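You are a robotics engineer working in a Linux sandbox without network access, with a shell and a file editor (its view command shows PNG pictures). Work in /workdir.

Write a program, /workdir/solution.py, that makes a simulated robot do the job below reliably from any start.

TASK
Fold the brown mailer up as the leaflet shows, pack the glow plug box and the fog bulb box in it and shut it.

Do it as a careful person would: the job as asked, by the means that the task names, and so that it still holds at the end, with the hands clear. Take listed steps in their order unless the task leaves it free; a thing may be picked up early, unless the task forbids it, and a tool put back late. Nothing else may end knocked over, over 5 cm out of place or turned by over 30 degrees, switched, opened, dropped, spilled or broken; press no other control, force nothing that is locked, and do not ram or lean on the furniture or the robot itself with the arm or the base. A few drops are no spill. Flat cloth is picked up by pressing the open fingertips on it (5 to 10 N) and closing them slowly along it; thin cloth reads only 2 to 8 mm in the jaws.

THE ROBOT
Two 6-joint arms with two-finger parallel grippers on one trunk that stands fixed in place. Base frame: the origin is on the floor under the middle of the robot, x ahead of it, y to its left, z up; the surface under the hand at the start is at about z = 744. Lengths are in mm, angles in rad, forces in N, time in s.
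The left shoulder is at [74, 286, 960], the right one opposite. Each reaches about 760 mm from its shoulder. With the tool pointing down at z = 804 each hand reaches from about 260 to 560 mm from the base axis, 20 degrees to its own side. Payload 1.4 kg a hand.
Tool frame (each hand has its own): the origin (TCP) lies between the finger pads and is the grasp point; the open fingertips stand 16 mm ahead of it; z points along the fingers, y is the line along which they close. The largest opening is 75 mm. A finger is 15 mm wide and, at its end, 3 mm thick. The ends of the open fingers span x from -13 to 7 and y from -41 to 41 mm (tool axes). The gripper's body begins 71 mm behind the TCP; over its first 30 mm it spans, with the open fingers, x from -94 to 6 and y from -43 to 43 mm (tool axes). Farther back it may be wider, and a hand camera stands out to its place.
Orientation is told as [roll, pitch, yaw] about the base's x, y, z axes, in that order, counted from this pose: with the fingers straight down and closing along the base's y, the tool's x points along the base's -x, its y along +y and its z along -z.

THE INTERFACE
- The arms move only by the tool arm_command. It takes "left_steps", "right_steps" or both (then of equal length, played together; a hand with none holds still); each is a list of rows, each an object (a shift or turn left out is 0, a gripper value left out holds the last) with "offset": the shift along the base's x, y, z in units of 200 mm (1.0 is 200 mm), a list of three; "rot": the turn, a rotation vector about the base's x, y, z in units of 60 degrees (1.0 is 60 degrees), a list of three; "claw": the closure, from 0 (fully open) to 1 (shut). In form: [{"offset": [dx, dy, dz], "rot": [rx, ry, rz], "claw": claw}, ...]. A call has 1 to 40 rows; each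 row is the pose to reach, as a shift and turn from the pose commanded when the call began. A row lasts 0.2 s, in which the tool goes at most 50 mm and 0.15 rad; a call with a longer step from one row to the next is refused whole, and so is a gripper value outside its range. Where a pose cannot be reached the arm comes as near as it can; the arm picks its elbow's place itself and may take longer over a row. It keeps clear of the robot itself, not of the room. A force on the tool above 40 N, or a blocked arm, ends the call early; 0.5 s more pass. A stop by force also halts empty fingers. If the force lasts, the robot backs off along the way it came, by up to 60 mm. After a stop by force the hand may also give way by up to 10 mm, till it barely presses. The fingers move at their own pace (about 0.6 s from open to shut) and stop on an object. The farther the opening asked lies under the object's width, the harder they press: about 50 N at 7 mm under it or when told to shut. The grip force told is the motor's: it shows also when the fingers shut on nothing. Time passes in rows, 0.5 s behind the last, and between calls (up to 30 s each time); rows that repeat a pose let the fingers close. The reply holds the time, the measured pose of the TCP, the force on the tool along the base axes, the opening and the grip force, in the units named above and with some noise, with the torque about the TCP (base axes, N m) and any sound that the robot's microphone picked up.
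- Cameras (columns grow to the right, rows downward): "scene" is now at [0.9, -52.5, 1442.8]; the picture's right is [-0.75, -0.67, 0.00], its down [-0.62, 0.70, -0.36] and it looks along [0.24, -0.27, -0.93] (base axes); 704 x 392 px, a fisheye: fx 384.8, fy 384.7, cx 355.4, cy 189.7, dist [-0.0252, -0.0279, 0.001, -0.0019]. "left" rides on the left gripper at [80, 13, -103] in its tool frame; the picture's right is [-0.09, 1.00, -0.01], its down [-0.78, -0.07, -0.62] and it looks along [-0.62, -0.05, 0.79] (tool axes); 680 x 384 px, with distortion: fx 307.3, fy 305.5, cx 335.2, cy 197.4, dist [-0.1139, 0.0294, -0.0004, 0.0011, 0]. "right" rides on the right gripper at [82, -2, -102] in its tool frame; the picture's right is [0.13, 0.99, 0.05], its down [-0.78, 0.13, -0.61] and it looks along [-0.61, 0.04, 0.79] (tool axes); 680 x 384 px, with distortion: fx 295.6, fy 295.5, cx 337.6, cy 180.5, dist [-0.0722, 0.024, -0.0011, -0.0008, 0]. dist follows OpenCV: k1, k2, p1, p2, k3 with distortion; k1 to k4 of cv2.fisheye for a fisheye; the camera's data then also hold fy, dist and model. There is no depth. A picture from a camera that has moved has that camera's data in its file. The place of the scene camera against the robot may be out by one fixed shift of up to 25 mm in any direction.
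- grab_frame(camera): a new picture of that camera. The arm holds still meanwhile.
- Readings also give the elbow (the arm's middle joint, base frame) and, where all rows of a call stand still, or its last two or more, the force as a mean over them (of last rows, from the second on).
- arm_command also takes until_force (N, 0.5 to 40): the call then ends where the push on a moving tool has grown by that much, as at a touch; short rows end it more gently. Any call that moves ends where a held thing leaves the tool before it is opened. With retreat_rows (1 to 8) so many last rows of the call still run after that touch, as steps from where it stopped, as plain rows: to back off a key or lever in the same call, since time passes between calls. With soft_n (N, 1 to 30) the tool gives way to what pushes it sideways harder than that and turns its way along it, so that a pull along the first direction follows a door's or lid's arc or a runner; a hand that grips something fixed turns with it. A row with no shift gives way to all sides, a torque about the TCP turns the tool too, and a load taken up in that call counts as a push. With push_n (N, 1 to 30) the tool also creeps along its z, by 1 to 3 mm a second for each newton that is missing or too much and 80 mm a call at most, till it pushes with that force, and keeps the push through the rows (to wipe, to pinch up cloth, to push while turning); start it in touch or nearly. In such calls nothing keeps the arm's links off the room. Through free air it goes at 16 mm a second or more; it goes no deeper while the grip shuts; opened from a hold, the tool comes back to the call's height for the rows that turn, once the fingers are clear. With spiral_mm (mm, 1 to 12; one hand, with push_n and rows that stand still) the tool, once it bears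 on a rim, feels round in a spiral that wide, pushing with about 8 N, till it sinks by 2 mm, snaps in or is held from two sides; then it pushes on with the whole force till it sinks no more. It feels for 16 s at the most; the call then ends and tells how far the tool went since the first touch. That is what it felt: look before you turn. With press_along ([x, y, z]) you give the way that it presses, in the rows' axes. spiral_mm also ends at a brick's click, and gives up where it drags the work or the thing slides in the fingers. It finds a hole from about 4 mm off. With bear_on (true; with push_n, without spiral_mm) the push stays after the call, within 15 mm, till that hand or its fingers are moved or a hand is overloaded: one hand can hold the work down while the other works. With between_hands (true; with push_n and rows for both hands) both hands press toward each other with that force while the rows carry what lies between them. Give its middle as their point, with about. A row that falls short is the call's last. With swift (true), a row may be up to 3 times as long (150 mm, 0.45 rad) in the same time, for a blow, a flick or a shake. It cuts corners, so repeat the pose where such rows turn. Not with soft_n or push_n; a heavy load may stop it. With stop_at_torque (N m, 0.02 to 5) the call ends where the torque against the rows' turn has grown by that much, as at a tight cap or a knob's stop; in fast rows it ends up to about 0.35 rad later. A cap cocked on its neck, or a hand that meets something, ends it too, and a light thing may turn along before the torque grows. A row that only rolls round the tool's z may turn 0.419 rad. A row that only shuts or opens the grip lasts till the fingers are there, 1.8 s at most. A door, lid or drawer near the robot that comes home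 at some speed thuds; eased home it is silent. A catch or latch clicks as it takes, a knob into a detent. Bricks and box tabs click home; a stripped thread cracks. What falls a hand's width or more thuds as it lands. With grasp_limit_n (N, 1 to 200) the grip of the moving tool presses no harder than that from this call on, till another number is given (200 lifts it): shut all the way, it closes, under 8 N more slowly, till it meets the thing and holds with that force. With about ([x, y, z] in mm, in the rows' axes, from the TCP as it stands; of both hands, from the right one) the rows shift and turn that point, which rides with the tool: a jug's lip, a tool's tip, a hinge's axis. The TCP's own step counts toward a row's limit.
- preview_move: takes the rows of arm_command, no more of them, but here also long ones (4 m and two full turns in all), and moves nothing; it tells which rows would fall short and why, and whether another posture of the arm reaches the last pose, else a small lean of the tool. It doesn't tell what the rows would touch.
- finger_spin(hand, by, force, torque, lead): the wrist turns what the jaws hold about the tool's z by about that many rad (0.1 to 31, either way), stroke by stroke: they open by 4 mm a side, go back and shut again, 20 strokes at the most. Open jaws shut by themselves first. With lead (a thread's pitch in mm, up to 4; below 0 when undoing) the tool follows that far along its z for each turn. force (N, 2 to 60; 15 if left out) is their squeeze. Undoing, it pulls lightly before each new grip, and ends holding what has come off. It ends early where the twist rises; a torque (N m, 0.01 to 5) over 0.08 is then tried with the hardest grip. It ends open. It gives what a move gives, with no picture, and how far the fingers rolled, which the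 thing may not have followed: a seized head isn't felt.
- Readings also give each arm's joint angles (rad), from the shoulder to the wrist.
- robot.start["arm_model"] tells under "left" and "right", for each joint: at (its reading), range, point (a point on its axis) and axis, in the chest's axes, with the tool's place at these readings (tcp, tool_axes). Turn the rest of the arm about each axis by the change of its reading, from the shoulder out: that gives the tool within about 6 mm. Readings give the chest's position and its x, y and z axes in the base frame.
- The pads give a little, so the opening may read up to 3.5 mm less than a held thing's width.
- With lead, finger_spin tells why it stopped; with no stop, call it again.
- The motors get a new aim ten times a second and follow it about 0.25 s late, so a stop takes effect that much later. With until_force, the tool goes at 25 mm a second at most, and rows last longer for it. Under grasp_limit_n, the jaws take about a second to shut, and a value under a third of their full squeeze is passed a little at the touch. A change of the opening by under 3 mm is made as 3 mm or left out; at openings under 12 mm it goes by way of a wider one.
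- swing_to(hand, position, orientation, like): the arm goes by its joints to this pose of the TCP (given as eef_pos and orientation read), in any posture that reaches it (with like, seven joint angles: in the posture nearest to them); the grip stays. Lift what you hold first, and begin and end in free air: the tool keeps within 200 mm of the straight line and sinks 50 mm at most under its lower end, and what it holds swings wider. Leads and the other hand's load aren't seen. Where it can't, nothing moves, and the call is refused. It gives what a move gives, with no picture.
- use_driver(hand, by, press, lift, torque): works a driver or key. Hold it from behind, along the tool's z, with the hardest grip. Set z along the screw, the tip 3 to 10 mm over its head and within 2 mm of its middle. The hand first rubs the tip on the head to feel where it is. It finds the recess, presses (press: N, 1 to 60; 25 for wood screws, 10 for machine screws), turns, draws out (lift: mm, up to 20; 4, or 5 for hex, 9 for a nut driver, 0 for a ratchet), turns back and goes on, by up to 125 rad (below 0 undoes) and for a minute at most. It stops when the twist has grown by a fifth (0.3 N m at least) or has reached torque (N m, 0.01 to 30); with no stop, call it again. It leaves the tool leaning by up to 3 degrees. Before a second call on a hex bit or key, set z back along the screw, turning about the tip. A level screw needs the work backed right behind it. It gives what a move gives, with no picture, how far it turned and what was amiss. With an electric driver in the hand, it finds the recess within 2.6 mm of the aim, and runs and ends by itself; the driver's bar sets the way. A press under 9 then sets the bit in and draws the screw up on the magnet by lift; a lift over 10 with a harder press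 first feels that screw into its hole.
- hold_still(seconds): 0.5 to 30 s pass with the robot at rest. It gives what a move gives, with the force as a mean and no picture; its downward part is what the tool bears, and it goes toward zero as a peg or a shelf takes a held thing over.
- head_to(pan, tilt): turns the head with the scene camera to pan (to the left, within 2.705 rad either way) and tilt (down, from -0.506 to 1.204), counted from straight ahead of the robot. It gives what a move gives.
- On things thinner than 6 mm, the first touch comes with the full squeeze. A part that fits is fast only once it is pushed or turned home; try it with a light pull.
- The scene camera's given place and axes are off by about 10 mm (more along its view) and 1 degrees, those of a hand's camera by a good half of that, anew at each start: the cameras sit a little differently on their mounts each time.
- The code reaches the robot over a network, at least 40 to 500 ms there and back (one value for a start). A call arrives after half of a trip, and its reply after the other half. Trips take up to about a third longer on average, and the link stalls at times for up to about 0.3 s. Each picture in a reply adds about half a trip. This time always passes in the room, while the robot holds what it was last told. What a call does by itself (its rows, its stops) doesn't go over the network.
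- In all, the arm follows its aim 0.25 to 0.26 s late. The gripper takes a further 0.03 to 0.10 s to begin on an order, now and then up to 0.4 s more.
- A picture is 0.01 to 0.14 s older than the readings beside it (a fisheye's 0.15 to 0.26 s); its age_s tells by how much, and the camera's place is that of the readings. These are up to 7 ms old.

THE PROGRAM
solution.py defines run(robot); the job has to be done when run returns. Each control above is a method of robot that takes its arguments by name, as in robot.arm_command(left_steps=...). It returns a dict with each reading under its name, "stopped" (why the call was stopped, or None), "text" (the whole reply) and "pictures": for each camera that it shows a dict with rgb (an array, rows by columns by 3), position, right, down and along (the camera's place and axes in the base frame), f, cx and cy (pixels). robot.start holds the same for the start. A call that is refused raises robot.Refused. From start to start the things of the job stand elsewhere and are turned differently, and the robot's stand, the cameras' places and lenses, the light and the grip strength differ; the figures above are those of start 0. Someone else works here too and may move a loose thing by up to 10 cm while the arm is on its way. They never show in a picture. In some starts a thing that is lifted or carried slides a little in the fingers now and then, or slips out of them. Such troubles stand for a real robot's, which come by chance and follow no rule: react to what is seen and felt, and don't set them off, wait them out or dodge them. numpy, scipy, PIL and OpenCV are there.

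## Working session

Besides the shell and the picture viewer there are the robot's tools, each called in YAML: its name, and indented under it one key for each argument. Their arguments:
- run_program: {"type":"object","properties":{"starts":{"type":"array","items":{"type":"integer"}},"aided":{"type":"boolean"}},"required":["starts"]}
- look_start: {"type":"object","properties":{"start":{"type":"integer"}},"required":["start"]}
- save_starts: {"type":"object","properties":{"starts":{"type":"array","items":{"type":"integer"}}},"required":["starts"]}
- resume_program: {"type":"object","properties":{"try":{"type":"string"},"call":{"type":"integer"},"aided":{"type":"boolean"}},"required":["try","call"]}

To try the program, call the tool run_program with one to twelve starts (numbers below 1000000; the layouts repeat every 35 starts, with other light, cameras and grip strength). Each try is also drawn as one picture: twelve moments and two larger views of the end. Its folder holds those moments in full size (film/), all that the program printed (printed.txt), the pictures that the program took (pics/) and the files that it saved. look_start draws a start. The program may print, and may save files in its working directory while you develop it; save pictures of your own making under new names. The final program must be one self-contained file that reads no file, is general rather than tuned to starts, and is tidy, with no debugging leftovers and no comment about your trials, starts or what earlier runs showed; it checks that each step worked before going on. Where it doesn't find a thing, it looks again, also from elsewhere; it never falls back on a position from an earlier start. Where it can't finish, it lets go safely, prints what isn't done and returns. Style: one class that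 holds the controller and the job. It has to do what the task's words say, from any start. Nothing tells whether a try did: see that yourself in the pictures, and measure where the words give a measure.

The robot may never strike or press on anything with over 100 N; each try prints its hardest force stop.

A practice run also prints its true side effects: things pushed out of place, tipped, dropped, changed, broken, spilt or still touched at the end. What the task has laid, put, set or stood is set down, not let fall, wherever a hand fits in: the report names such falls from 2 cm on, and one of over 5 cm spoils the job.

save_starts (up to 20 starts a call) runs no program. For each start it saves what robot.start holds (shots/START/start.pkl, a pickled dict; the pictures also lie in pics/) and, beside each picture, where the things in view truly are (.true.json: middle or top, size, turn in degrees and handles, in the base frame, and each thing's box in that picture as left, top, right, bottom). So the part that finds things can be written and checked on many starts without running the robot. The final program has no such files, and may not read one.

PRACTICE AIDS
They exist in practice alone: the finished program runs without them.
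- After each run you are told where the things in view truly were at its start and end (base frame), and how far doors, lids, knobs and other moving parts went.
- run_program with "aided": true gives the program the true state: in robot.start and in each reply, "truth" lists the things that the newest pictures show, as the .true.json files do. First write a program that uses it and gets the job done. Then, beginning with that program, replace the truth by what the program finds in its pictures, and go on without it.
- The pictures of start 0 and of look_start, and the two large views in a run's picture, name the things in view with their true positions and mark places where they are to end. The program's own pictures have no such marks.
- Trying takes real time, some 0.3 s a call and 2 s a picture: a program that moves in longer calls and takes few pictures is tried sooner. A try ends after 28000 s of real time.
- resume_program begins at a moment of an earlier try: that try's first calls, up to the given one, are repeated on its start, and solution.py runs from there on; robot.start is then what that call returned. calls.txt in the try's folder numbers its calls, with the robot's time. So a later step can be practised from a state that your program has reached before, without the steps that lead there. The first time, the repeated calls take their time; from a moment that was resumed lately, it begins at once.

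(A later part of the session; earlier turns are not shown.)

run_program:
  starts: [1000,1001,1002,1003,1004,1005,1006,1007,1008,1009]
  aided: false

```text
start 1000: the program ran to its end; ended at 898 s after 385 calls; force stops 0; side effects: none; picture: runs/101_start1000/film.png
truly, at the start (base frame, mm): brown mailer middle [431.0, 46.0, 736.0], turned -3.0 degrees; glow plug box middle [312.0, -133.0, 748.0], turned 84.0 degrees; brown mailer inside top [431.0, 50.0, 737.0], turned -3.0 degrees; fog bulb box middle [229.0, 276.0, 748.0], turned -4.0 degrees; brown mailer left lid wing middle [334.0, 218.0, 736.0], turned to 0.0 degrees (shut 90.0, open 0.0); brown mailer left back ear middle [316.0, 135.0, 736.0], turned to 0.0 degrees (shut 90.0, open 0.0); brown mailer lid middle [440.0, 210.0, 736.0], turned to -0.0 degrees (shut 90.0, open 0.0); brown mailer tuck flap middle [445.0, 288.0, 736.0], turned to -0.0 degrees (shut 90.0, open 0.0); brown mailer back wall middle [436.0, 129.0, 736.0], turned to -0.0 degrees (shut 90.0, open 0.0); brown mailer left outer wall middle [306.0, 53.0, 736.0], turned to -0.0 degrees (shut 90.0, open 0.0); brown mailer left wall top middle [276.0, 55.0, 736.0], turned to 0.0 degrees (shut 90.0, open 0.0); brown mailer left inner wall middle [247.0, 57.0, 736.0], turned to 0.0 degrees (shut 90.0, open 0.0); brown mailer right lid wing middle [547.0, 205.0, 736.0], turned to 0.0 degrees (shut 90.0, open 0.0); brown mailer left front ear middle [307.0, -28.0, 736.0], turned to -0.0 degrees (shut 90.0, open 0.0); brown mailer right back ear middle [555.0, 121.0, 736.0], turned to 0.0 degrees (shut 90.0, open 0.0); brown mailer front wall middle [426.0, -36.0, 736.0], turned to 0.0 degrees (shut 90.0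, open 0.0)
truly, at the end (base frame, mm): brown mailer right wall top middle [437.0, -103.0, 789.0], turned to 87.7 degrees (shut 90.0, open 0.0); brown mailer right outer wall middle [437.0, -106.0, 762.0], turned to 89.5 degrees (shut 90.0, open 0.0); brown mailer left wall top middle [435.0, 87.0, 789.0], turned to 86.3 degrees (shut 90.0, open 0.0); brown mailer right inner wall middle [437.0, -99.0, 763.0], turned to 91.5 degrees (shut 90.0, open 0.0); brown mailer left outer wall middle [435.0, 91.0, 762.0], turned to 89.5 degrees (shut 90.0, open 0.0); brown mailer left lid wing middle [435.0, 80.0, 767.0], turned to 88.8 degrees (shut 90.0, open 0.0)
truly, parts that move: brown mailer left lid wing turns from 90 (shut) to 0 (open) degrees: 0 at the start, -0.2 to 172 on the way, 88.8 at the end; brown mailer left back ear turns from 90 (shut) to 0 (open) degrees: 0 at the start, -1.3 to 172 on the way, 89.5 at the end; brown mailer lid turns from 90 (shut) to 0 (open) degrees: -0 at the start, -14.9 to 91.1 on the way, 91.1 at the end; brown mailer tuck flap turns from 90 (shut) to 0 (open) degrees: -0 at the start, -1.4 to 128.7 on the way, 88.5 at the end; brown mailer back wall turns from 90 (shut) to 0 (open) degrees: -0 at the start, -0.4 to 91.8 on the way, 91.4 at the end; brown mailer left outer wall turns from 90 (shut) to 0 (open) degrees: -0 at the start, -0 to 90.5 on the way, 89.5 at the end; brown mailer left wall top turns from 90 (shut) to 0 (open) degrees: 0 at the start, 0 to 98.5 on the way, 86.3 at the end; brown mailer left inner wall turns from 90 (shut) to 0 (open) degrees: 0 at the start, 0 to 108.6 on the way, 92.9 at the end
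The mailer is folded, packed and shut.

start 1001: the program ran to its end; ended at 879 s after 387 calls; force stops 0; side effects: none; picture: runs/101_start1001/film.png
truly, at the start (base frame, mm): brown mailer middle [407.0, -47.0, 751.0], turned 139.0 degrees; glow plug box middle [428.0, 212.0, 762.0], turned -118.0 degrees; brown mailer inside top [404.0, -50.0, 753.0], turned 139.0 degrees; fog bulb box middle [461.0, -366.0, 764.0], turned 66.0 degrees; brown mailer right inner wall middle [268.0, 75.0, 751.0], turned to 0.0 degrees (shut 90.0, open 0.0); brown mailer right wall top middle [290.0, 55.0, 751.0], turned to 0.0 degrees (shut 90.0, open 0.0); brown mailer right outer wall middle [313.0, 36.0, 751.0], turned to -0.0 degrees (shut 90.0, open 0.0); brown mailer right back ear middle [263.0, -29.0, 751.0], turned to 0.0 degrees (shut 90.0, open 0.0); brown mailer right front ear middle [371.0, 94.0, 751.0], turned to -0.0 degrees (shut 90.0, open 0.0); brown mailer right lid wing middle [218.0, -101.0, 751.0], turned to 0.0 degrees (shut 90.0, open 0.0); brown mailer back wall middle [352.0, -109.0, 751.0], turned to -0.0 degrees (shut 90.0, open 0.0); brown mailer front wall middle [461.0, 16.0, 751.0], turned to 0.0 degrees (shut 90.0, open 0.0); brown mailer lid middle [299.0, -170.0, 751.0], turned to -0.0 degrees (shut 90.0, open 0.0); brown mailer tuck flap middle [247.0, -229.0, 751.0], turned to -0.0 degrees (shut 90.0, open 0.0); brown mailer left outer wall middle [501.0, -129.0, 751.0], turned to -0.0 degrees (shut 90.0, open 0.0); brown mailer left back ear middle [443.0, -187.0, 751.0], turned to 0.0 degrees (shut 90.0, open 0.0)
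truly, at the end (base frame, mm): brown mailer middle [427.0, 1.0, 751.0], turned -90.0 degrees; brown mailer right wall top middle [426.0, -94.0, 805.0], turned to 87.3 degrees (shut 90.0, open 0.0); brown mailer left wall top middle [427.0, 96.0, 805.0], turned to 88.3 degrees (shut 90.0, open 0.0); brown mailer right outer wall middle [426.0, -98.0, 778.0], turned to 89.5 degrees (shut 90.0, open 0.0); brown mailer right inner wall middle [426.0, -91.0, 779.0], turned to 91.9 degrees (shut 90.0, open 0.0); brown mailer left outer wall middle [427.0, 99.0, 778.0], turned to 89.5 degrees (shut 90.0, open 0.0); brown mailer left lid wing middle [427.0, 88.0, 783.0], turned to 88.8 degrees (shut 90.0, open 0.0)
truly, parts that move: brown mailer right inner wall turns from 90 (shut) to 0 (open) degrees: 0 at the start, 0 to 110.2 on the way, 91.9 at the end; brown mailer right wall top turns from 90 (shut) to 0 (open) degrees: 0 at the start, -0.1 to 98.4 on the way, 87.3 at the end; brown mailer right outer wall turns from 90 (shut) to 0 (open) degrees: -0 at the start, -0.1 to 90.5 on the way, 89.5 at the end; brown mailer right back ear turns from 90 (shut) to 0 (open) degrees: 0 at the start, -3.7 to 172 on the way, 89.5 at the end; brown mailer right front ear turns from 90 (shut) to 0 (open) degrees: -0 at the start, -0 to 172 on the way, 89.5 at the end; brown mailer right lid wing turns from 90 (shut) to 0 (open) degrees: 0 at the start, -2.4 to 172 on the way, 88.8 at the end; brown mailer back wall turns from 90 (shut) to 0 (open) degrees: -0 at the start, -0.5 to 91.5 on the way, 91.4 at the end; brown mailer front wall turns from 90 (shut) to 0 (open) degrees: 0 at the start, 0 to 92.1 on the way, 89.1 at the end
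The mailer is folded, packed and shut.

start 1002: the program ran to its end; ended at 888 s after 367 calls; force stops 0; side effects: none; picture: runs/101_start1002/film.png
truly, at the start (base frame, mm): brown mailer middle [457.0, 199.0, 734.0], turned -179.0 degrees; glow plug box middle [381.0, 423.0, 746.0], turned -67.0 degrees; brown mailer inside top [457.0, 195.0, 735.0], turned -179.0 degrees; fog bulb box middle [614.0, -132.0, 746.0], turned 68.0 degrees; brown mailer right front ear middle [336.0, 278.0, 734.0], turned to -0.0 degrees (shut 90.0, open 0.0); brown mailer right wall top middle [302.0, 195.0, 734.0], turned to -0.0 degrees (shut 90.0, open 0.0); brown mailer right outer wall middle [332.0, 196.0, 734.0], turned to -0.0 degrees (shut 90.0, open 0.0); brown mailer right inner wall middle [273.0, 195.0, 734.0], turned to -0.0 degrees (shut 90.0, open 0.0); brown mailer right back ear middle [340.0, 115.0, 734.0], turned to 0.0 degrees (shut 90.0, open 0.0); brown mailer front wall middle [455.0, 282.0, 734.0], turned to 0.0 degrees (shut 90.0, open 0.0); brown mailer back wall middle [459.0, 116.0, 734.0], turned to -0.0 degrees (shut 90.0, open 0.0); brown mailer right lid wing middle [355.0, 31.0, 734.0], turned to 0.0 degrees (shut 90.0, open 0.0); brown mailer left front ear middle [575.0, 284.0, 734.0], turned to -0.0 degrees (shut 90.0, open 0.0); brown mailer lid middle [461.0, 35.0, 734.0], turned to -0.0 degrees (shut 90.0, open 0.0); brown mailer left outer wall middle [582.0, 203.0, 734.0], turned to -0.0 degrees (shut 90.0, open 0.0); brown mailer left back ear middle [579.0, 121.0, 734.0], turned to 0.0 degrees (shut 90.0, open 0.0)
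truly, at the end (base frame, mm): brown mailer middle [428.0, -3.0, 734.0], turned -90.0 degrees; brown mailer right wall top middle [427.0, -98.0, 787.0], turned to 91.1 degrees (shut 90.0, open 0.0); brown mailer left wall top middle [429.0, 92.0, 787.0], turned to 90.5 degrees (shut 90.0, open 0.0); brown mailer right outer wall middle [427.0, -102.0, 761.0], turned to 89.5 degrees (shut 90.0, open 0.0); brown mailer left outer wall middle [429.0, 95.0, 761.0], turned to 89.5 degrees (shut 90.0, open 0.0); brown mailer right inner wall middle [427.0, -94.0, 761.0], turned to 88.1 degrees (shut 90.0, open 0.0); brown mailer left lid wing middle [428.0, 84.0, 765.0], turned to 88.8 degrees (shut 90.0, open 0.0)
truly, parts that move: brown mailer right front ear turns from 90 (shut) to 0 (open) degrees: -0 at the start, -0 to 172 on the way, 89.5 at the end; brown mailer right wall top turns from 90 (shut) to 0 (open) degrees: -0 at the start, -0.1 to 98.8 on the way, 91.1 at the end; brown mailer right outer wall turns from 90 (shut) to 0 (open) degrees: -0 at the start, -0.1 to 90.6 on the way, 89.5 at the end; brown mailer right inner wall turns from 90 (shut) to 0 (open) degrees: -0 at the start, -0 to 108.1 on the way, 88.1 at the end; brown mailer right back ear turns from 90 (shut) to 0 (open) degrees: 0 at the start, -3.4 to 172 on the way, 89.5 at the end; brown mailer front wall turns from 90 (shut) to 0 (open) degrees: 0 at the start, 0 to 92 on the way, 89.1 at the end; brown mailer back wall turns from 90 (shut) to 0 (open) degrees: -0 at the start, -0.7 to 91.5 on the way, 91.4 at the end; brown mailer right lid wing turns from 90 (shut) to 0 (open) degrees: 0 at the start, -1.2 to 172 on the way, 93.9 at the end
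The mailer is folded, packed and shut.

start 1003: the program ran to its end; ended at 1026 s after 373 calls; force stops 0; side effects: none; picture: runs/101_start1003/film.png
truly, at the start (base frame, mm): brown mailer middle [496.0, 146.0, 746.0], turned 76.0 degrees; glow plug box middle [424.0, 424.0, 757.0], turned -119.0 degrees; brown mailer inside top [492.0, 146.0, 747.0], turned 76.0 degrees; fog bulb box middle [618.0, -119.0, 758.0], turned 165.0 degrees; brown mailer lid middle [336.0, 185.0, 746.0], turned to -0.0 degrees (shut 90.0, open 0.0); brown mailer tuck flap middle [261.0, 204.0, 746.0], turned to -0.0 degrees (shut 90.0, open 0.0); brown mailer right lid wing middle [361.0, 289.0, 746.0], turned to 0.0 degrees (shut 90.0, open 0.0); brown mailer back wall middle [415.0, 166.0, 746.0], turned to -0.0 degrees (shut 90.0, open 0.0); brown mailer right back ear middle [446.0, 281.0, 746.0], turned to 0.0 degrees (shut 90.0, open 0.0); brown mailer left lid wing middle [309.0, 82.0, 746.0], turned to 0.0 degrees (shut 90.0, open 0.0); brown mailer left back ear middle [388.0, 49.0, 746.0], turned to 0.0 degrees (shut 90.0, open 0.0); brown mailer right outer wall middle [526.0, 267.0, 746.0], turned to -0.0 degrees (shut 90.0, open 0.0); brown mailer right wall top middle [533.0, 296.0, 746.0], turned to 0.0 degrees (shut 90.0, open 0.0); brown mailer right inner wall middle [540.0, 324.0, 746.0], turned to 0.0 degrees (shut 90.0, open 0.0); brown mailer left outer wall middle [466.0, 24.0, 746.0], turned to -0.0 degrees (shut 90.0, open 0.0); brown mailer left wall top middle [459.0, -5.0, 746.0], turned to 0.0 degrees (shut 90.0, open 0.0)
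truly, at the end (base frame, mm): brown mailer left wall top middle [422.0, 97.0, 799.0], turned to 88.6 degrees (shut 90.0, open 0.0); brown mailer right wall top middle [422.0, -93.0, 799.0], turned to 90.1 degrees (shut 90.0, open 0.0); brown mailer left outer wall middle [422.0, 101.0, 773.0], turned to 89.5 degrees (shut 90.0, open 0.0); brown mailer right outer wall middle [422.0, -96.0, 773.0], turned to 89.5 degrees (shut 90.0, open 0.0); brown mailer left lid wing middle [422.0, 90.0, 777.0], turned to 88.8 degrees (shut 90.0, open 0.0); brown mailer right inner wall middle [422.0, -89.0, 773.0], turned to 89.2 degrees (shut 90.0, open 0.0); brown mailer right lid wing middle [422.0, -85.0, 777.0], turned to 88.8 degrees (shut 90.0, open 0.0)
truly, parts that move: brown mailer lid turns from 90 (shut) to 0 (open) degrees: -0 at the start, -13.6 to 91.1 on the way, 91.1 at the end; brown mailer tuck flap turns from 90 (shut) to 0 (open) degrees: -0 at the start, -1.5 to 125.4 on the way, 88.5 at the end; brown mailer right lid wing turns from 90 (shut) to 0 (open) degrees: 0 at the start, -0.3 to 172 on the way, 88.8 at the end; brown mailer back wall turns from 90 (shut) to 0 (open) degrees: -0 at the start, -0.7 to 92.4 on the way, 91.3 at the end; brown mailer right back ear turns from 90 (shut) to 0 (open) degrees: 0 at the start, -3.6 to 172 on the way, 89.5 at the end; brown mailer left lid wing turns from 90 (shut) to 0 (open) degrees: 0 at the start, -0.2 to 172 on the way, 88.8 at the end; brown mailer left back ear turns from 90 (shut) to 0 (open) degrees: 0 at the start, -2 to 172 on the way, 89.5 at the end; brown mailer right outer wall turns from 90 (shut) to 0 (open) degrees: -0 at the start, -0.1 to 90.5 on the way, 89.5 at the end
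The mailer is folded, packed and shut.

start 1004: the program ran to its end; ended at 837 s after 342 calls; force stops 0; side effects: none; picture: runs/101_start1004/film.png
truly, at the start (base frame, mm): brown mailer middle [433.0, -140.0, 744.0], turned 17.0 degrees; glow plug box middle [579.0, 254.0, 757.0], turned -174.0 degrees; brown mailer inside top [432.0, -137.0, 746.0], turned 17.0 degrees; fog bulb box middle [450.0, -390.0, 757.0], turned 16.0 degrees; brown mailer tuck flap middle [362.0, 91.0, 744.0], turned to -0.0 degrees (shut 90.0, open 0.0); brown mailer left front ear middle [342.0, -254.0, 744.0], turned to -0.0 degrees (shut 90.0, open 0.0); brown mailer lid middle [385.0, 17.0, 744.0], turned to -0.0 degrees (shut 90.0, open 0.0); brown mailer left lid wing middle [283.0, -13.0, 744.0], turned to 0.0 degrees (shut 90.0, open 0.0); brown mailer front wall middle [457.0, -220.0, 744.0], turned to 0.0 degrees (shut 90.0, open 0.0); brown mailer left outer wall middle [313.0, -177.0, 744.0], turned to -0.0 degrees (shut 90.0, open 0.0); brown mailer left wall top middle [285.0, -186.0, 744.0], turned to -0.0 degrees (shut 90.0, open 0.0); brown mailer right lid wing middle [486.0, 49.0, 744.0], turned to 0.0 degrees (shut 90.0, open 0.0); brown mailer left inner wall middle [257.0, -194.0, 744.0], turned to -0.0 degrees (shut 90.0, open 0.0); brown mailer back wall middle [409.0, -61.0, 744.0], turned to -0.0 degrees (shut 90.0, open 0.0); brown mailer left back ear middle [295.0, -97.0, 744.0], turned to 0.0 degrees (shut 90.0, open 0.0); brown mailer right back ear middle [523.0, -27.0, 744.0], turned to 0.0 degrees (shut 90.0, open 0.0)
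truly, at the end (base frame, mm): brown mailer middle [432.0, -4.0, 744.0], turned -90.0 degrees; brown mailer right wall top middle [432.0, -99.0, 797.0], turned to 89.3 degrees (shut 90.0, open 0.0); brown mailer left wall top middle [432.0, 91.0, 797.0], turned to 88.8 degrees (shut 90.0, open 0.0); brown mailer right outer wall middle [432.0, -102.0, 771.0], turned to 89.5 degrees (shut 90.0, open 0.0); brown mailer right inner wall middle [432.0, -95.0, 771.0], turned to 90.0 degrees (shut 90.0, open 0.0); brown mailer right lid wing middle [431.0, -89.0, 776.0], turned to 94.5 degrees (shut 90.0, open 0.0); brown mailer left outer wall middle [432.0, 95.0, 771.0], turned to 89.5 degrees (shut 90.0, open 0.0); brown mailer left lid wing middle [432.0, 83.0, 776.0], turned to 88.8 degrees (shut 90.0, open 0.0)
truly, parts that move: brown mailer tuck flap turns from 90 (shut) to 0 (open) degrees: -0 at the start, -1.5 to 128.6 on the way, 88.4 at the end; brown mailer left front ear turns from 90 (shut) to 0 (open) degrees: -0 at the start, -0 to 172 on the way, 89.5 at the end; brown mailer lid turns from 90 (shut) to 0 (open) degrees: -0 at the start, -14.8 to 91.1 on the way, 91.1 at the end; brown mailer left lid wing turns from 90 (shut) to 0 (open) degrees: 0 at the start, 0 to 172 on the way, 88.8 at the end; brown mailer front wall turns from 90 (shut) to 0 (open) degrees: 0 at the start, 0 to 91.5 on the way, 89.1 at the end; brown mailer left outer wall turns from 90 (shut) to 0 (open) degrees: -0 at the start, -0 to 90.5 on the way, 89.5 at the end; brown mailer left wall top turns from 90 (shut) to 0 (open) degrees: -0 at the start, -0 to 98.6 on the way, 88.8 at the end; brown mailer right lid wing turns from 90 (shut) to 0 (open) degrees: 0 at the start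, -2 to 172 on the way, 94.5 at the end
The mailer is folded, packed and shut.

start 1005: the program ran to its end; ended at 967 s after 366 calls; force stops 0; side effects: none; picture: runs/101_start1005/film.png
truly, at the start (base frame, mm): brown mailer middle [363.0, 59.0, 735.0], turned -44.0 degrees; glow plug box middle [365.0, 366.0, 747.0], turned -4.0 degrees; brown mailer inside top [366.0, 62.0, 737.0], turned -44.0 degrees; fog bulb box middle [421.0, -236.0, 749.0], turned -159.0 degrees; brown mailer front wall middle [305.0, 0.0, 735.0], turned to 0.0 degrees (shut 90.0, open 0.0); brown mailer right front ear middle [392.0, -83.0, 735.0], turned to -0.0 degrees (shut 90.0, open 0.0); brown mailer right outer wall middle [452.0, -28.0, 735.0], turned to -0.0 degrees (shut 90.0, open 0.0); brown mailer right wall top middle [474.0, -49.0, 735.0], turned to 0.0 degrees (shut 90.0, open 0.0); brown mailer left outer wall middle [273.0, 146.0, 735.0], turned to -0.0 degrees (shut 90.0, open 0.0); brown mailer right inner wall middle [495.0, -69.0, 735.0], turned to 0.0 degrees (shut 90.0, open 0.0); brown mailer left wall top middle [252.0, 167.0, 735.0], turned to 0.0 degrees (shut 90.0, open 0.0); brown mailer left back ear middle [334.0, 201.0, 735.0], turned to 0.0 degrees (shut 90.0, open 0.0); brown mailer left front ear middle [220.0, 84.0, 735.0], turned to -0.0 degrees (shut 90.0, open 0.0); brown mailer left inner wall middle [231.0, 187.0, 735.0], turned to 0.0 degrees (shut 90.0, open 0.0); brown mailer right back ear middle [506.0, 34.0, 735.0], turned to 0.0 degrees (shut 90.0, open 0.0); brown mailer back wall middle [421.0, 119.0, 735.0], turned to -0.0 degrees (shut 90.0, open 0.0)
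truly, at the end (base frame, mm): brown mailer inside top [420.0, -11.0, 737.0], turned -90.0 degrees; brown mailer right wall top middle [416.0, -106.0, 789.0], turned to 87.4 degrees (shut 90.0, open 0.0); brown mailer left wall top middle [416.0, 85.0, 788.0], turned to 90.7 degrees (shut 90.0, open 0.0); brown mailer right outer wall middle [416.0, -109.0, 762.0], turned to 89.5 degrees (shut 90.0, open 0.0); brown mailer left outer wall middle [416.0, 88.0, 762.0], turned to 89.5 degrees (shut 90.0, open 0.0); brown mailer right inner wall middle [416.0, -102.0, 763.0], turned to 91.8 degrees (shut 90.0, open 0.0); brown mailer right lid wing middle [416.0, -96.0, 767.0], turned to 95.1 degrees (shut 90.0, open 0.0); brown mailer left lid wing middle [416.0, 77.0, 767.0], turned to 88.8 degrees (shut 90.0, open 0.0)
truly, parts that move: brown mailer front wall turns from 90 (shut) to 0 (open) degrees: 0 at the start, 0 to 92.1 on the way, 89.2 at the end; brown mailer right front ear turns from 90 (shut) to 0 (open) degrees: -0 at the start, -0 to 172 on the way, 89.5 at the end; brown mailer right outer wall turns from 90 (shut) to 0 (open) degrees: -0 at the start, -0.1 to 90.5 on the way, 89.5 at the end; brown mailer right wall top turns from 90 (shut) to 0 (open) degrees: 0 at the start, -0.1 to 98.7 on the way, 87.4 at the end; brown mailer left outer wall turns from 90 (shut) to 0 (open) degrees: -0 at the start, -0 to 90.6 on the way, 89.5 at the end; brown mailer right inner wall turns from 90 (shut) to 0 (open) degrees: 0 at the start, 0 to 106 on the way, 91.8 at the end; brown mailer left wall top turns from 90 (shut) to 0 (open) degrees: 0 at the start, 0 to 99.4 on the way, 90.7 at the end; brown mailer left back ear turns from 90 (shut) to 0 (open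) degrees: 0 at the start, -1.3 to 172 on the way, 89.5 at the end
The mailer is folded, packed and shut.

start 1006: the program ran to its end; ended at 897 s after 382 calls; force stops 0; side effects: none; picture: runs/101_start1006/film.png
truly, at the start (base frame, mm): brown mailer middle [480.0, -37.0, 742.0], turned -22.0 degrees; glow plug box middle [433.0, -273.0, 754.0], turned 112.0 degrees; brown mailer inside top [482.0, -33.0, 744.0], turned -22.0 degrees; fog bulb box middle [493.0, 328.0, 754.0], turned 53.0 degrees; brown mailer left front ear middle [339.0, -69.0, 742.0], turned to -0.0 degrees (shut 90.0, open 0.0); brown mailer front wall middle [449.0, -114.0, 742.0], turned to 0.0 degrees (shut 90.0, open 0.0); brown mailer left outer wall middle [364.0, 9.0, 742.0], turned to -0.0 degrees (shut 90.0, open 0.0); brown mailer left wall top middle [336.0, 20.0, 742.0], turned to 0.0 degrees (shut 90.0, open 0.0); brown mailer right front ear middle [561.0, -157.0, 742.0], turned to -0.0 degrees (shut 90.0, open 0.0); brown mailer left inner wall middle [309.0, 31.0, 742.0], turned to 0.0 degrees (shut 90.0, open 0.0); brown mailer right outer wall middle [596.0, -84.0, 742.0], turned to -0.0 degrees (shut 90.0, open 0.0); brown mailer left back ear middle [399.0, 83.0, 742.0], turned to 0.0 degrees (shut 90.0, open 0.0); brown mailer back wall middle [511.0, 40.0, 742.0], turned to -0.0 degrees (shut 90.0, open 0.0); brown mailer right wall top middle [624.0, -95.0, 742.0], turned to 0.0 degrees (shut 90.0, open 0.0); brown mailer right inner wall middle [651.0, -106.0, 742.0], turned to 0.0 degrees (shut 90.0, open 0.0); brown mailer right back ear middle [622.0, -6.0, 742.0], turned to 0.0 degrees (shut 90.0, open 0.0)
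truly, at the end (base frame, mm): brown mailer middle [426.0, -4.0, 742.0], turned -89.0 degrees; brown mailer left wall top middle [425.0, 91.0, 795.0], turned to 89.8 degrees (shut 90.0, open 0.0); brown mailer left outer wall middle [425.0, 94.0, 769.0], turned to 89.5 degrees (shut 90.0, open 0.0); brown mailer right wall top middle [427.0, -99.0, 795.0], turned to 90.7 degrees (shut 90.0, open 0.0); brown mailer left lid wing middle [425.0, 83.0, 774.0], turned to 88.8 degrees (shut 90.0, open 0.0); brown mailer right outer wall middle [427.0, -103.0, 769.0], turned to 89.5 degrees (shut 90.0, open 0.0); brown mailer right inner wall middle [427.0, -95.0, 769.0], turned to 88.6 degrees (shut 90.0, open 0.0)
truly, parts that move: brown mailer left front ear turns from 90 (shut) to 0 (open) degrees: -0 at the start, -0 to 172 on the way, 89.5 at the end; brown mailer front wall turns from 90 (shut) to 0 (open) degrees: 0 at the start, -0.1 to 92.3 on the way, 89 at the end; brown mailer left outer wall turns from 90 (shut) to 0 (open) degrees: -0 at the start, -0 to 90.5 on the way, 89.5 at the end; brown mailer left wall top turns from 90 (shut) to 0 (open) degrees: 0 at the start, 0 to 98.3 on the way, 89.8 at the end; brown mailer right front ear turns from 90 (shut) to 0 (open) degrees: -0 at the start, -0 to 172 on the way, 89.5 at the end; brown mailer left inner wall turns from 90 (shut) to 0 (open) degrees: 0 at the start, 0 to 109.4 on the way, 89.5 at the end; brown mailer right outer wall turns from 90 (shut) to 0 (open) degrees: -0 at the start, -0.1 to 90.5 on the way, 89.5 at the end; brown mailer left back ear turns from 90 (shut) to 0 (open) degrees: 0 at the start, -1.3 to 172 on the way, 89.5 at the end
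Setback: a box has slipped out of the jaws.
Setback: the lid does not stay shut.
The mailer is folded, packed and shut.

start 1007: the program ran to its end; ended at 973 s after 407 calls; force stops 0; side effects: none; picture: runs/101_start1007/film.png
truly, at the start (base frame, mm): brown mailer middle [409.0, -192.0, 739.0], turned -101.0 degrees; glow plug box middle [550.0, 66.0, 750.0], turned -171.0 degrees; brown mailer inside top [413.0, -192.0, 740.0], turned -101.0 degrees; fog bulb box middle [222.0, -417.0, 751.0], turned 56.0 degrees; brown mailer right front ear middle [305.0, -293.0, 739.0], turned to -0.0 degrees (shut 90.0, open 0.0); brown mailer right wall top middle [378.0, -343.0, 739.0], turned to 0.0 degrees (shut 90.0, open 0.0); brown mailer right outer wall middle [384.0, -314.0, 739.0], turned to -0.0 degrees (shut 90.0, open 0.0); brown mailer right inner wall middle [373.0, -372.0, 739.0], turned to 0.0 degrees (shut 90.0, open 0.0); brown mailer front wall middle [327.0, -175.0, 739.0], turned to 0.0 degrees (shut 90.0, open 0.0); brown mailer right back ear middle [465.0, -325.0, 739.0], turned to 0.0 degrees (shut 90.0, open 0.0); brown mailer back wall middle [490.0, -208.0, 739.0], turned to -0.0 degrees (shut 90.0, open 0.0); brown mailer right lid wing middle [551.0, -328.0, 739.0], turned to 0.0 degrees (shut 90.0, open 0.0); brown mailer left front ear middle [352.0, -58.0, 739.0], turned to -0.0 degrees (shut 90.0, open 0.0); brown mailer left outer wall middle [433.0, -69.0, 739.0], turned to -0.0 degrees (shut 90.0, open 0.0); brown mailer lid middle [570.0, -224.0, 739.0], turned to -0.0 degrees (shut 90.0, open 0.0); brown mailer left wall top middle [439.0, -40.0, 739.0], turned to 0.0 degrees (shut 90.0, open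 0.0)
truly, at the end (base frame, mm): brown mailer middle [438.0, 0.0, 739.0], turned -90.0 degrees; brown mailer right wall top middle [437.0, -95.0, 792.0], turned to 85.2 degrees (shut 90.0, open 0.0); brown mailer left wall top middle [439.0, 95.0, 792.0], turned to 86.3 degrees (shut 90.0, open 0.0); brown mailer right outer wall middle [437.0, -99.0, 766.0], turned to 89.5 degrees (shut 90.0, open 0.0); brown mailer right inner wall middle [437.0, -91.0, 766.0], turned to 94.0 degrees (shut 90.0, open 0.0); brown mailer left outer wall middle [439.0, 99.0, 766.0], turned to 89.5 degrees (shut 90.0, open 0.0); brown mailer right lid wing middle [437.0, -85.0, 770.0], turned to 94.8 degrees (shut 90.0, open 0.0); brown mailer left lid wing middle [439.0, 87.0, 770.0], turned to 88.8 degrees (shut 90.0, open 0.0)
truly, parts that move: brown mailer right front ear turns from 90 (shut) to 0 (open) degrees: -0 at the start, -0 to 172 on the way, 89.5 at the end; brown mailer right wall top turns from 90 (shut) to 0 (open) degrees: 0 at the start, -0.1 to 98.3 on the way, 85.2 at the end; brown mailer right outer wall turns from 90 (shut) to 0 (open) degrees: -0 at the start, -0.1 to 90.6 on the way, 89.5 at the end; brown mailer right inner wall turns from 90 (shut) to 0 (open) degrees: 0 at the start, 0 to 108.9 on the way, 94 at the end; brown mailer front wall turns from 90 (shut) to 0 (open) degrees: 0 at the start, 0 to 91.5 on the way, 89.2 at the end; brown mailer right back ear turns from 90 (shut) to 0 (open) degrees: 0 at the start, -4.2 to 172 on the way, 89.5 at the end; brown mailer back wall turns from 90 (shut) to 0 (open) degrees: -0 at the start, -0.4 to 92.4 on the way, 91.2 at the end; brown mailer right lid wing turns from 90 (shut) to 0 (open)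 degrees: 0 at the start, -1.3 to 172 on the way, 94.8 at the end
The mailer is folded, packed and shut.

start 1008: the program ran to its end; ended at 895 s after 387 calls; force stops 2, the hardest at 49 N; side effects: none; picture: runs/101_start1008/film.png
truly, at the start (base frame, mm): brown mailer middle [478.0, 106.0, 739.0], turned 163.0 degrees; glow plug box middle [527.0, -344.0, 750.0], turned -35.0 degrees; brown mailer inside top [477.0, 102.0, 740.0], turned 163.0 degrees; fog bulb box middle [350.0, 380.0, 751.0], turned -25.0 degrees; brown mailer right front ear middle [387.0, 218.0, 739.0], turned to -0.0 degrees (shut 90.0, open 0.0); brown mailer right wall top middle [329.0, 150.0, 739.0], turned to 0.0 degrees (shut 90.0, open 0.0); brown mailer right outer wall middle [358.0, 142.0, 739.0], turned to -0.0 degrees (shut 90.0, open 0.0); brown mailer right inner wall middle [301.0, 159.0, 739.0], turned to 0.0 degrees (shut 90.0, open 0.0); brown mailer front wall middle [502.0, 185.0, 739.0], turned to 0.0 degrees (shut 90.0, open 0.0); brown mailer right back ear middle [340.0, 62.0, 739.0], turned to 0.0 degrees (shut 90.0, open 0.0); brown mailer back wall middle [454.0, 26.0, 739.0], turned to -0.0 degrees (shut 90.0, open 0.0); brown mailer left front ear middle [616.0, 150.0, 739.0], turned to -0.0 degrees (shut 90.0, open 0.0); brown mailer left outer wall middle [597.0, 70.0, 739.0], turned to -0.0 degrees (shut 90.0, open 0.0); brown mailer right lid wing middle [328.0, -23.0, 739.0], turned to 0.0 degrees (shut 90.0, open 0.0); brown mailer left wall top middle [626.0, 61.0, 739.0], turned to 0.0 degrees (shut 90.0, open 0.0); brown mailer lid middle [430.0, -52.0, 739.0], turned to -0.0 degrees (shut 90.0, open 0.0)
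truly, at the end (base frame, mm): brown mailer inside top [419.0, 10.0, 740.0], turned -87.0 degrees; brown mailer left wall top middle [410.0, 105.0, 792.0], turned to 91.1 degrees (shut 90.0, open 0.0); brown mailer right wall top middle [421.0, -85.0, 792.0], turned to 90.8 degrees (shut 90.0, open 0.0); brown mailer left outer wall middle [410.0, 108.0, 766.0], turned to 89.5 degrees (shut 90.0, open 0.0); brown mailer right outer wall middle [421.0, -89.0, 766.0], turned to 89.5 degrees (shut 90.0, open 0.0); brown mailer right inner wall middle [421.0, -82.0, 766.0], turned to 88.4 degrees (shut 90.0, open 0.0); brown mailer left lid wing middle [410.0, 97.0, 770.0], turned to 88.8 degrees (shut 90.0, open 0.0); brown mailer right lid wing middle [420.0, -76.0, 770.0], turned to 94.0 degrees (shut 90.0, open 0.0)
truly, parts that move: brown mailer right front ear turns from 90 (shut) to 0 (open) degrees: -0 at the start, -0 to 172 on the way, 89.5 at the end; brown mailer right wall top turns from 90 (shut) to 0 (open) degrees: 0 at the start, -0.1 to 99.3 on the way, 90.8 at the end; brown mailer right outer wall turns from 90 (shut) to 0 (open) degrees: -0 at the start, -0.1 to 90.5 on the way, 89.5 at the end; brown mailer right inner wall turns from 90 (shut) to 0 (open) degrees: 0 at the start, 0 to 108.5 on the way, 88.4 at the end; brown mailer front wall turns from 90 (shut) to 0 (open) degrees: 0 at the start, 0 to 92.3 on the way, 89.2 at the end; brown mailer right back ear turns from 90 (shut) to 0 (open) degrees: 0 at the start, -3.4 to 172 on the way, 89.5 at the end; brown mailer back wall turns from 90 (shut) to 0 (open) degrees: -0 at the start, -0.5 to 91.5 on the way, 91.1 at the end; brown mailer left front ear turns from 90 (shut) to 0 (open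) degrees: -0 at the start, -0 to 172 on the way, 89.5 at the end
Setback: the right hand has missed the right front ear.
The mailer is folded, packed and shut.

start 1009: the program ran to its end; ended at 845 s after 351 calls; force stops 0; side effects: none; picture: runs/101_start1009/film.png
truly, at the start (base frame, mm): brown mailer middle [410.0, -109.0, 742.0], turned 18.0 degrees; glow plug box middle [415.0, 352.0, 754.0], turned -29.0 degrees; brown mailer inside top [408.0, -105.0, 744.0], turned 18.0 degrees; fog bulb box middle [326.0, -336.0, 755.0], turned -94.0 degrees; brown mailer left front ear middle [321.0, -224.0, 742.0], turned to -0.0 degrees (shut 90.0, open 0.0); brown mailer tuck flap middle [335.0, 121.0, 742.0], turned to -0.0 degrees (shut 90.0, open 0.0); brown mailer lid middle [359.0, 47.0, 742.0], turned to -0.0 degrees (shut 90.0, open 0.0); brown mailer left outer wall middle [291.0, -147.0, 742.0], turned to -0.0 degrees (shut 90.0, open 0.0); brown mailer left wall top middle [262.0, -157.0, 742.0], turned to 0.0 degrees (shut 90.0, open 0.0); brown mailer left lid wing middle [258.0, 16.0, 742.0], turned to 0.0 degrees (shut 90.0, open 0.0); brown mailer left inner wall middle [234.0, -166.0, 742.0], turned to 0.0 degrees (shut 90.0, open 0.0); brown mailer front wall middle [435.0, -188.0, 742.0], turned to 0.0 degrees (shut 90.0, open 0.0); brown mailer right lid wing middle [460.0, 81.0, 742.0], turned to 0.0 degrees (shut 90.0, open 0.0); brown mailer back wall middle [384.0, -30.0, 742.0], turned to -0.0 degrees (shut 90.0, open 0.0); brown mailer left back ear middle [271.0, -68.0, 742.0], turned to 0.0 degrees (shut 90.0, open 0.0); brown mailer right back ear middle [499.0, 5.0, 742.0], turned to 0.0 degrees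 (shut 90.0, open 0.0)
truly, at the end (base frame, mm): brown mailer middle [437.0, -1.0, 742.0], turned -89.0 degrees; brown mailer right wall top middle [439.0, -96.0, 795.0], turned to 90.6 degrees (shut 90.0, open 0.0); brown mailer left wall top middle [435.0, 94.0, 795.0], turned to 91.1 degrees (shut 90.0, open 0.0); brown mailer right outer wall middle [439.0, -100.0, 769.0], turned to 89.5 degrees (shut 90.0, open 0.0); brown mailer right inner wall middle [439.0, -92.0, 769.0], turned to 88.6 degrees (shut 90.0, open 0.0); brown mailer right lid wing middle [438.0, -87.0, 774.0], turned to 94.7 degrees (shut 90.0, open 0.0); brown mailer left outer wall middle [434.0, 97.0, 769.0], turned to 89.5 degrees (shut 90.0, open 0.0); brown mailer left lid wing middle [435.0, 86.0, 774.0], turned to 88.8 degrees (shut 90.0, open 0.0)
truly, parts that move: brown mailer left front ear turns from 90 (shut) to 0 (open) degrees: -0 at the start, -0 to 172 on the way, 89.5 at the end; brown mailer tuck flap turns from 90 (shut) to 0 (open) degrees: -0 at the start, -1.5 to 125.8 on the way, 88.5 at the end; brown mailer lid turns from 90 (shut) to 0 (open) degrees: -0 at the start, -14.7 to 91 on the way, 91 at the end; brown mailer left outer wall turns from 90 (shut) to 0 (open) degrees: -0 at the start, -0 to 90.5 on the way, 89.5 at the end; brown mailer left wall top turns from 90 (shut) to 0 (open) degrees: 0 at the start, 0 to 99.5 on the way, 91.1 at the end; brown mailer left lid wing turns from 90 (shut) to 0 (open) degrees: 0 at the start, -0.1 to 172 on the way, 88.8 at the end; brown mailer left inner wall turns from 90 (shut) to 0 (open) degrees: 0 at the start, 0 to 108 on the way, 88.1 at the end; brown mailer front wall turns from 90 (shut) to 0 (open)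 degrees: 0 at the start, 0 to 91.8 on the way, 89.1 at the end
The mailer is folded, packed and shut.
```

```bash
cd /workdir && cp solution.py tmp/solution_101.py; ls runs/101_start1006 runs/101_start1006/film; ls runs/101_start1006/pics | grep png | tail -22 | tr '\n' ' '; cat runs/101_start1006/printed.txt; grep -n -i "force on" runs/101_start1008/calls.txt | cut -c1-260; sed -n '1,3p' runs/101_start1008/calls.txt | cut -c1-200
```

```text
runs/101_start1006:
calls.txt
film
film.png
pics
printed.txt
solution.py

runs/101_start1006/film:
00_0s.png
01_90s.png
02_230s.png
03_330s.png
04_478s.png
05_580s.png
06_659s.png
07_693s.png
08_750s.png
09_807s.png
10_845s.png
11_897s.png
321_scene.png 323_right.png 331_scene.png 333_scene.png 335_right.png 340_right.png 341_scene.png 347_scene.png 348_scene.png 349_scene.png 353_scene.png 364_scene.png 365_scene.png 376_scene.png 388_scene.png 389_scene.png 393_scene.png 401_scene.png 403_left.png 408_scene.png 416_scene.png 418_left.png Setback: a box has slipped out of the jaws.
Setback: the lid does not stay shut.
The mailer is folded, packed and shut.
1 1.8 s arm_command
2 3.0 s head_to
3 3.0 s grab_frame
```

View /workdir/runs/101_start1006/film.png

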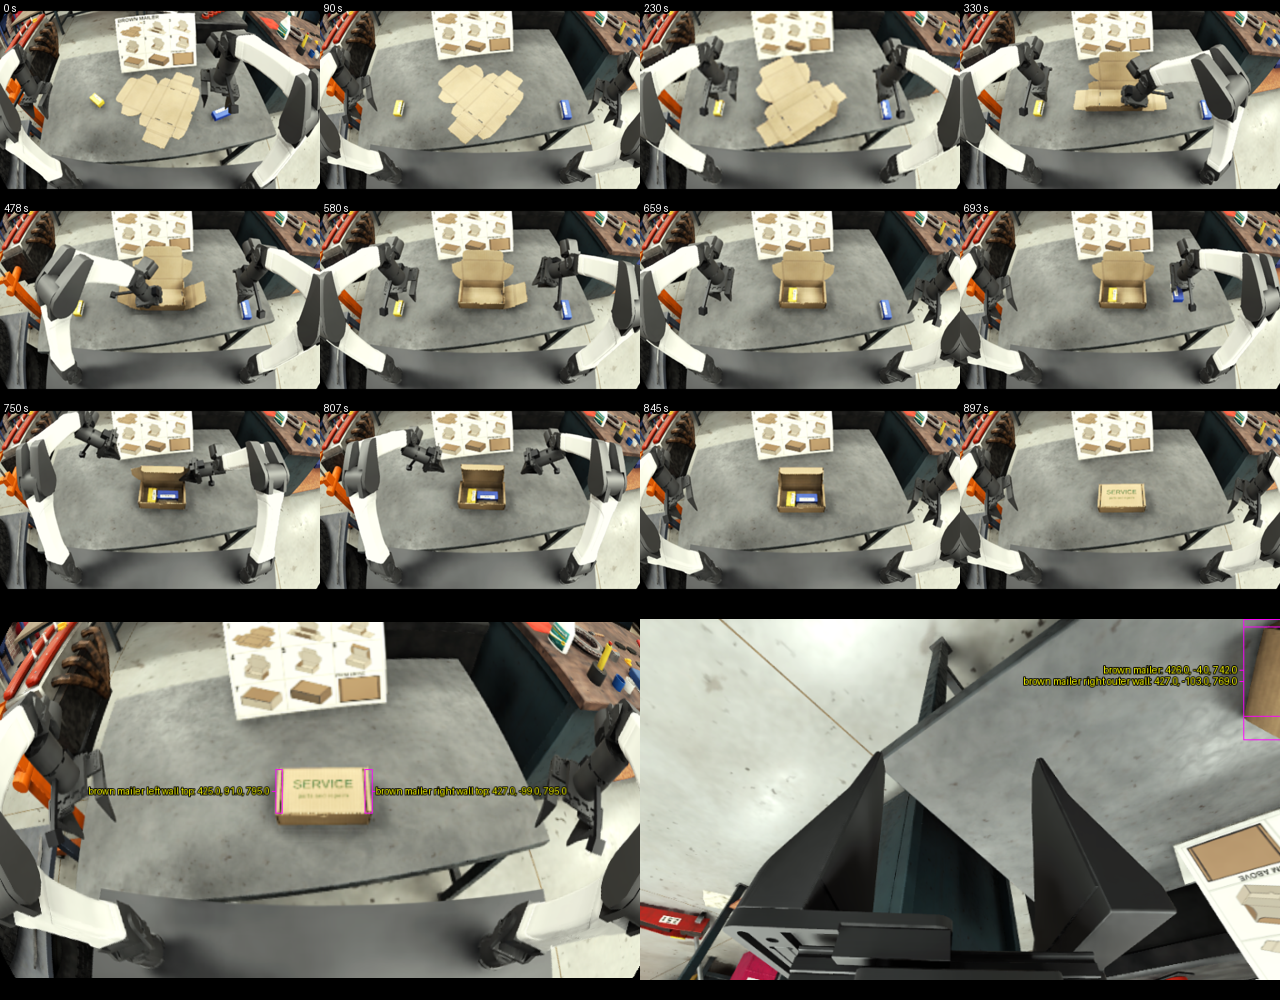

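```bash
cd /workdir && cat > tmp/ends.py <<'E'
import sys,glob,cv2,numpy as np
T=[]
for d in sorted(glob.glob(f'/workdir/runs/{sys.argv[1]}_*')):
    P=sorted(glob.glob(d+'/pics/*.png')); S=[p for p in P if 'scene' in p]; L=[p for p in P if 'left' in p]
    def blue(p):
        im=cv2.imread(p)[70:250,260:440].astype(int); return ((im[...,0]-im[...,2])>60).sum()>40
    op=[p for p in S if blue(p)][-1]
    c=lambda p:cv2.resize(cv2.imread(p)[70:250,260:440],(240,240),interpolation=cv2.INTER_CUBIC)
    t=np.hstack([c(op),c(sorted(glob.glob(d+'/film/*.png'))[-1]),cv2.resize(cv2.imread(L[-1])[0:300,140:540],(320,240))])
    cv2.putText(t,d[-4:],(4,20),0,.7,(0,0,255),2); T.append(t)
if len(T)%2: T.append(0*T[0])
cv2.imwrite('/workdir/tmp/a.png',np.vstack([np.hstack(T[i:i+2]) for i in range(0,len(T),2)]))
E
python3 tmp/ends.py 101; awk 'NF>4' runs/101_start1008/calls.txt | head -5 | cut -c1-200
```

```text
(no output)
```

View /workdir/tmp/a.png

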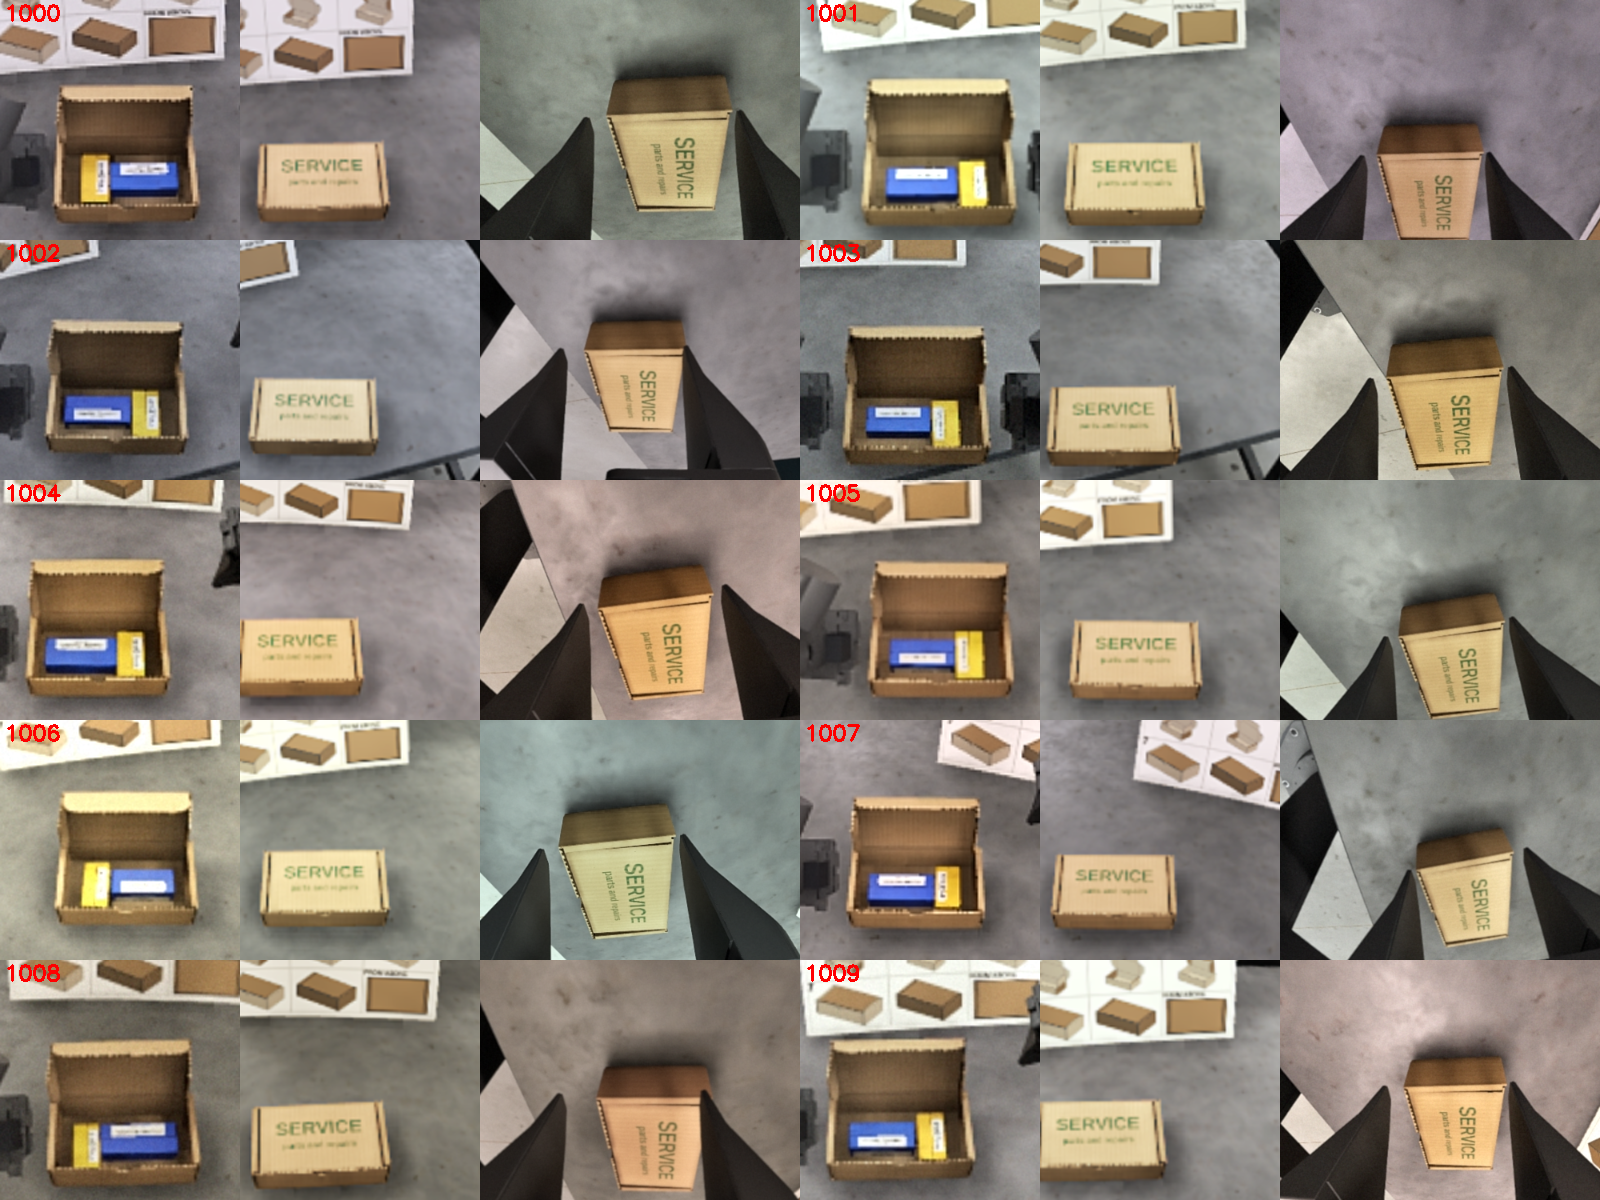

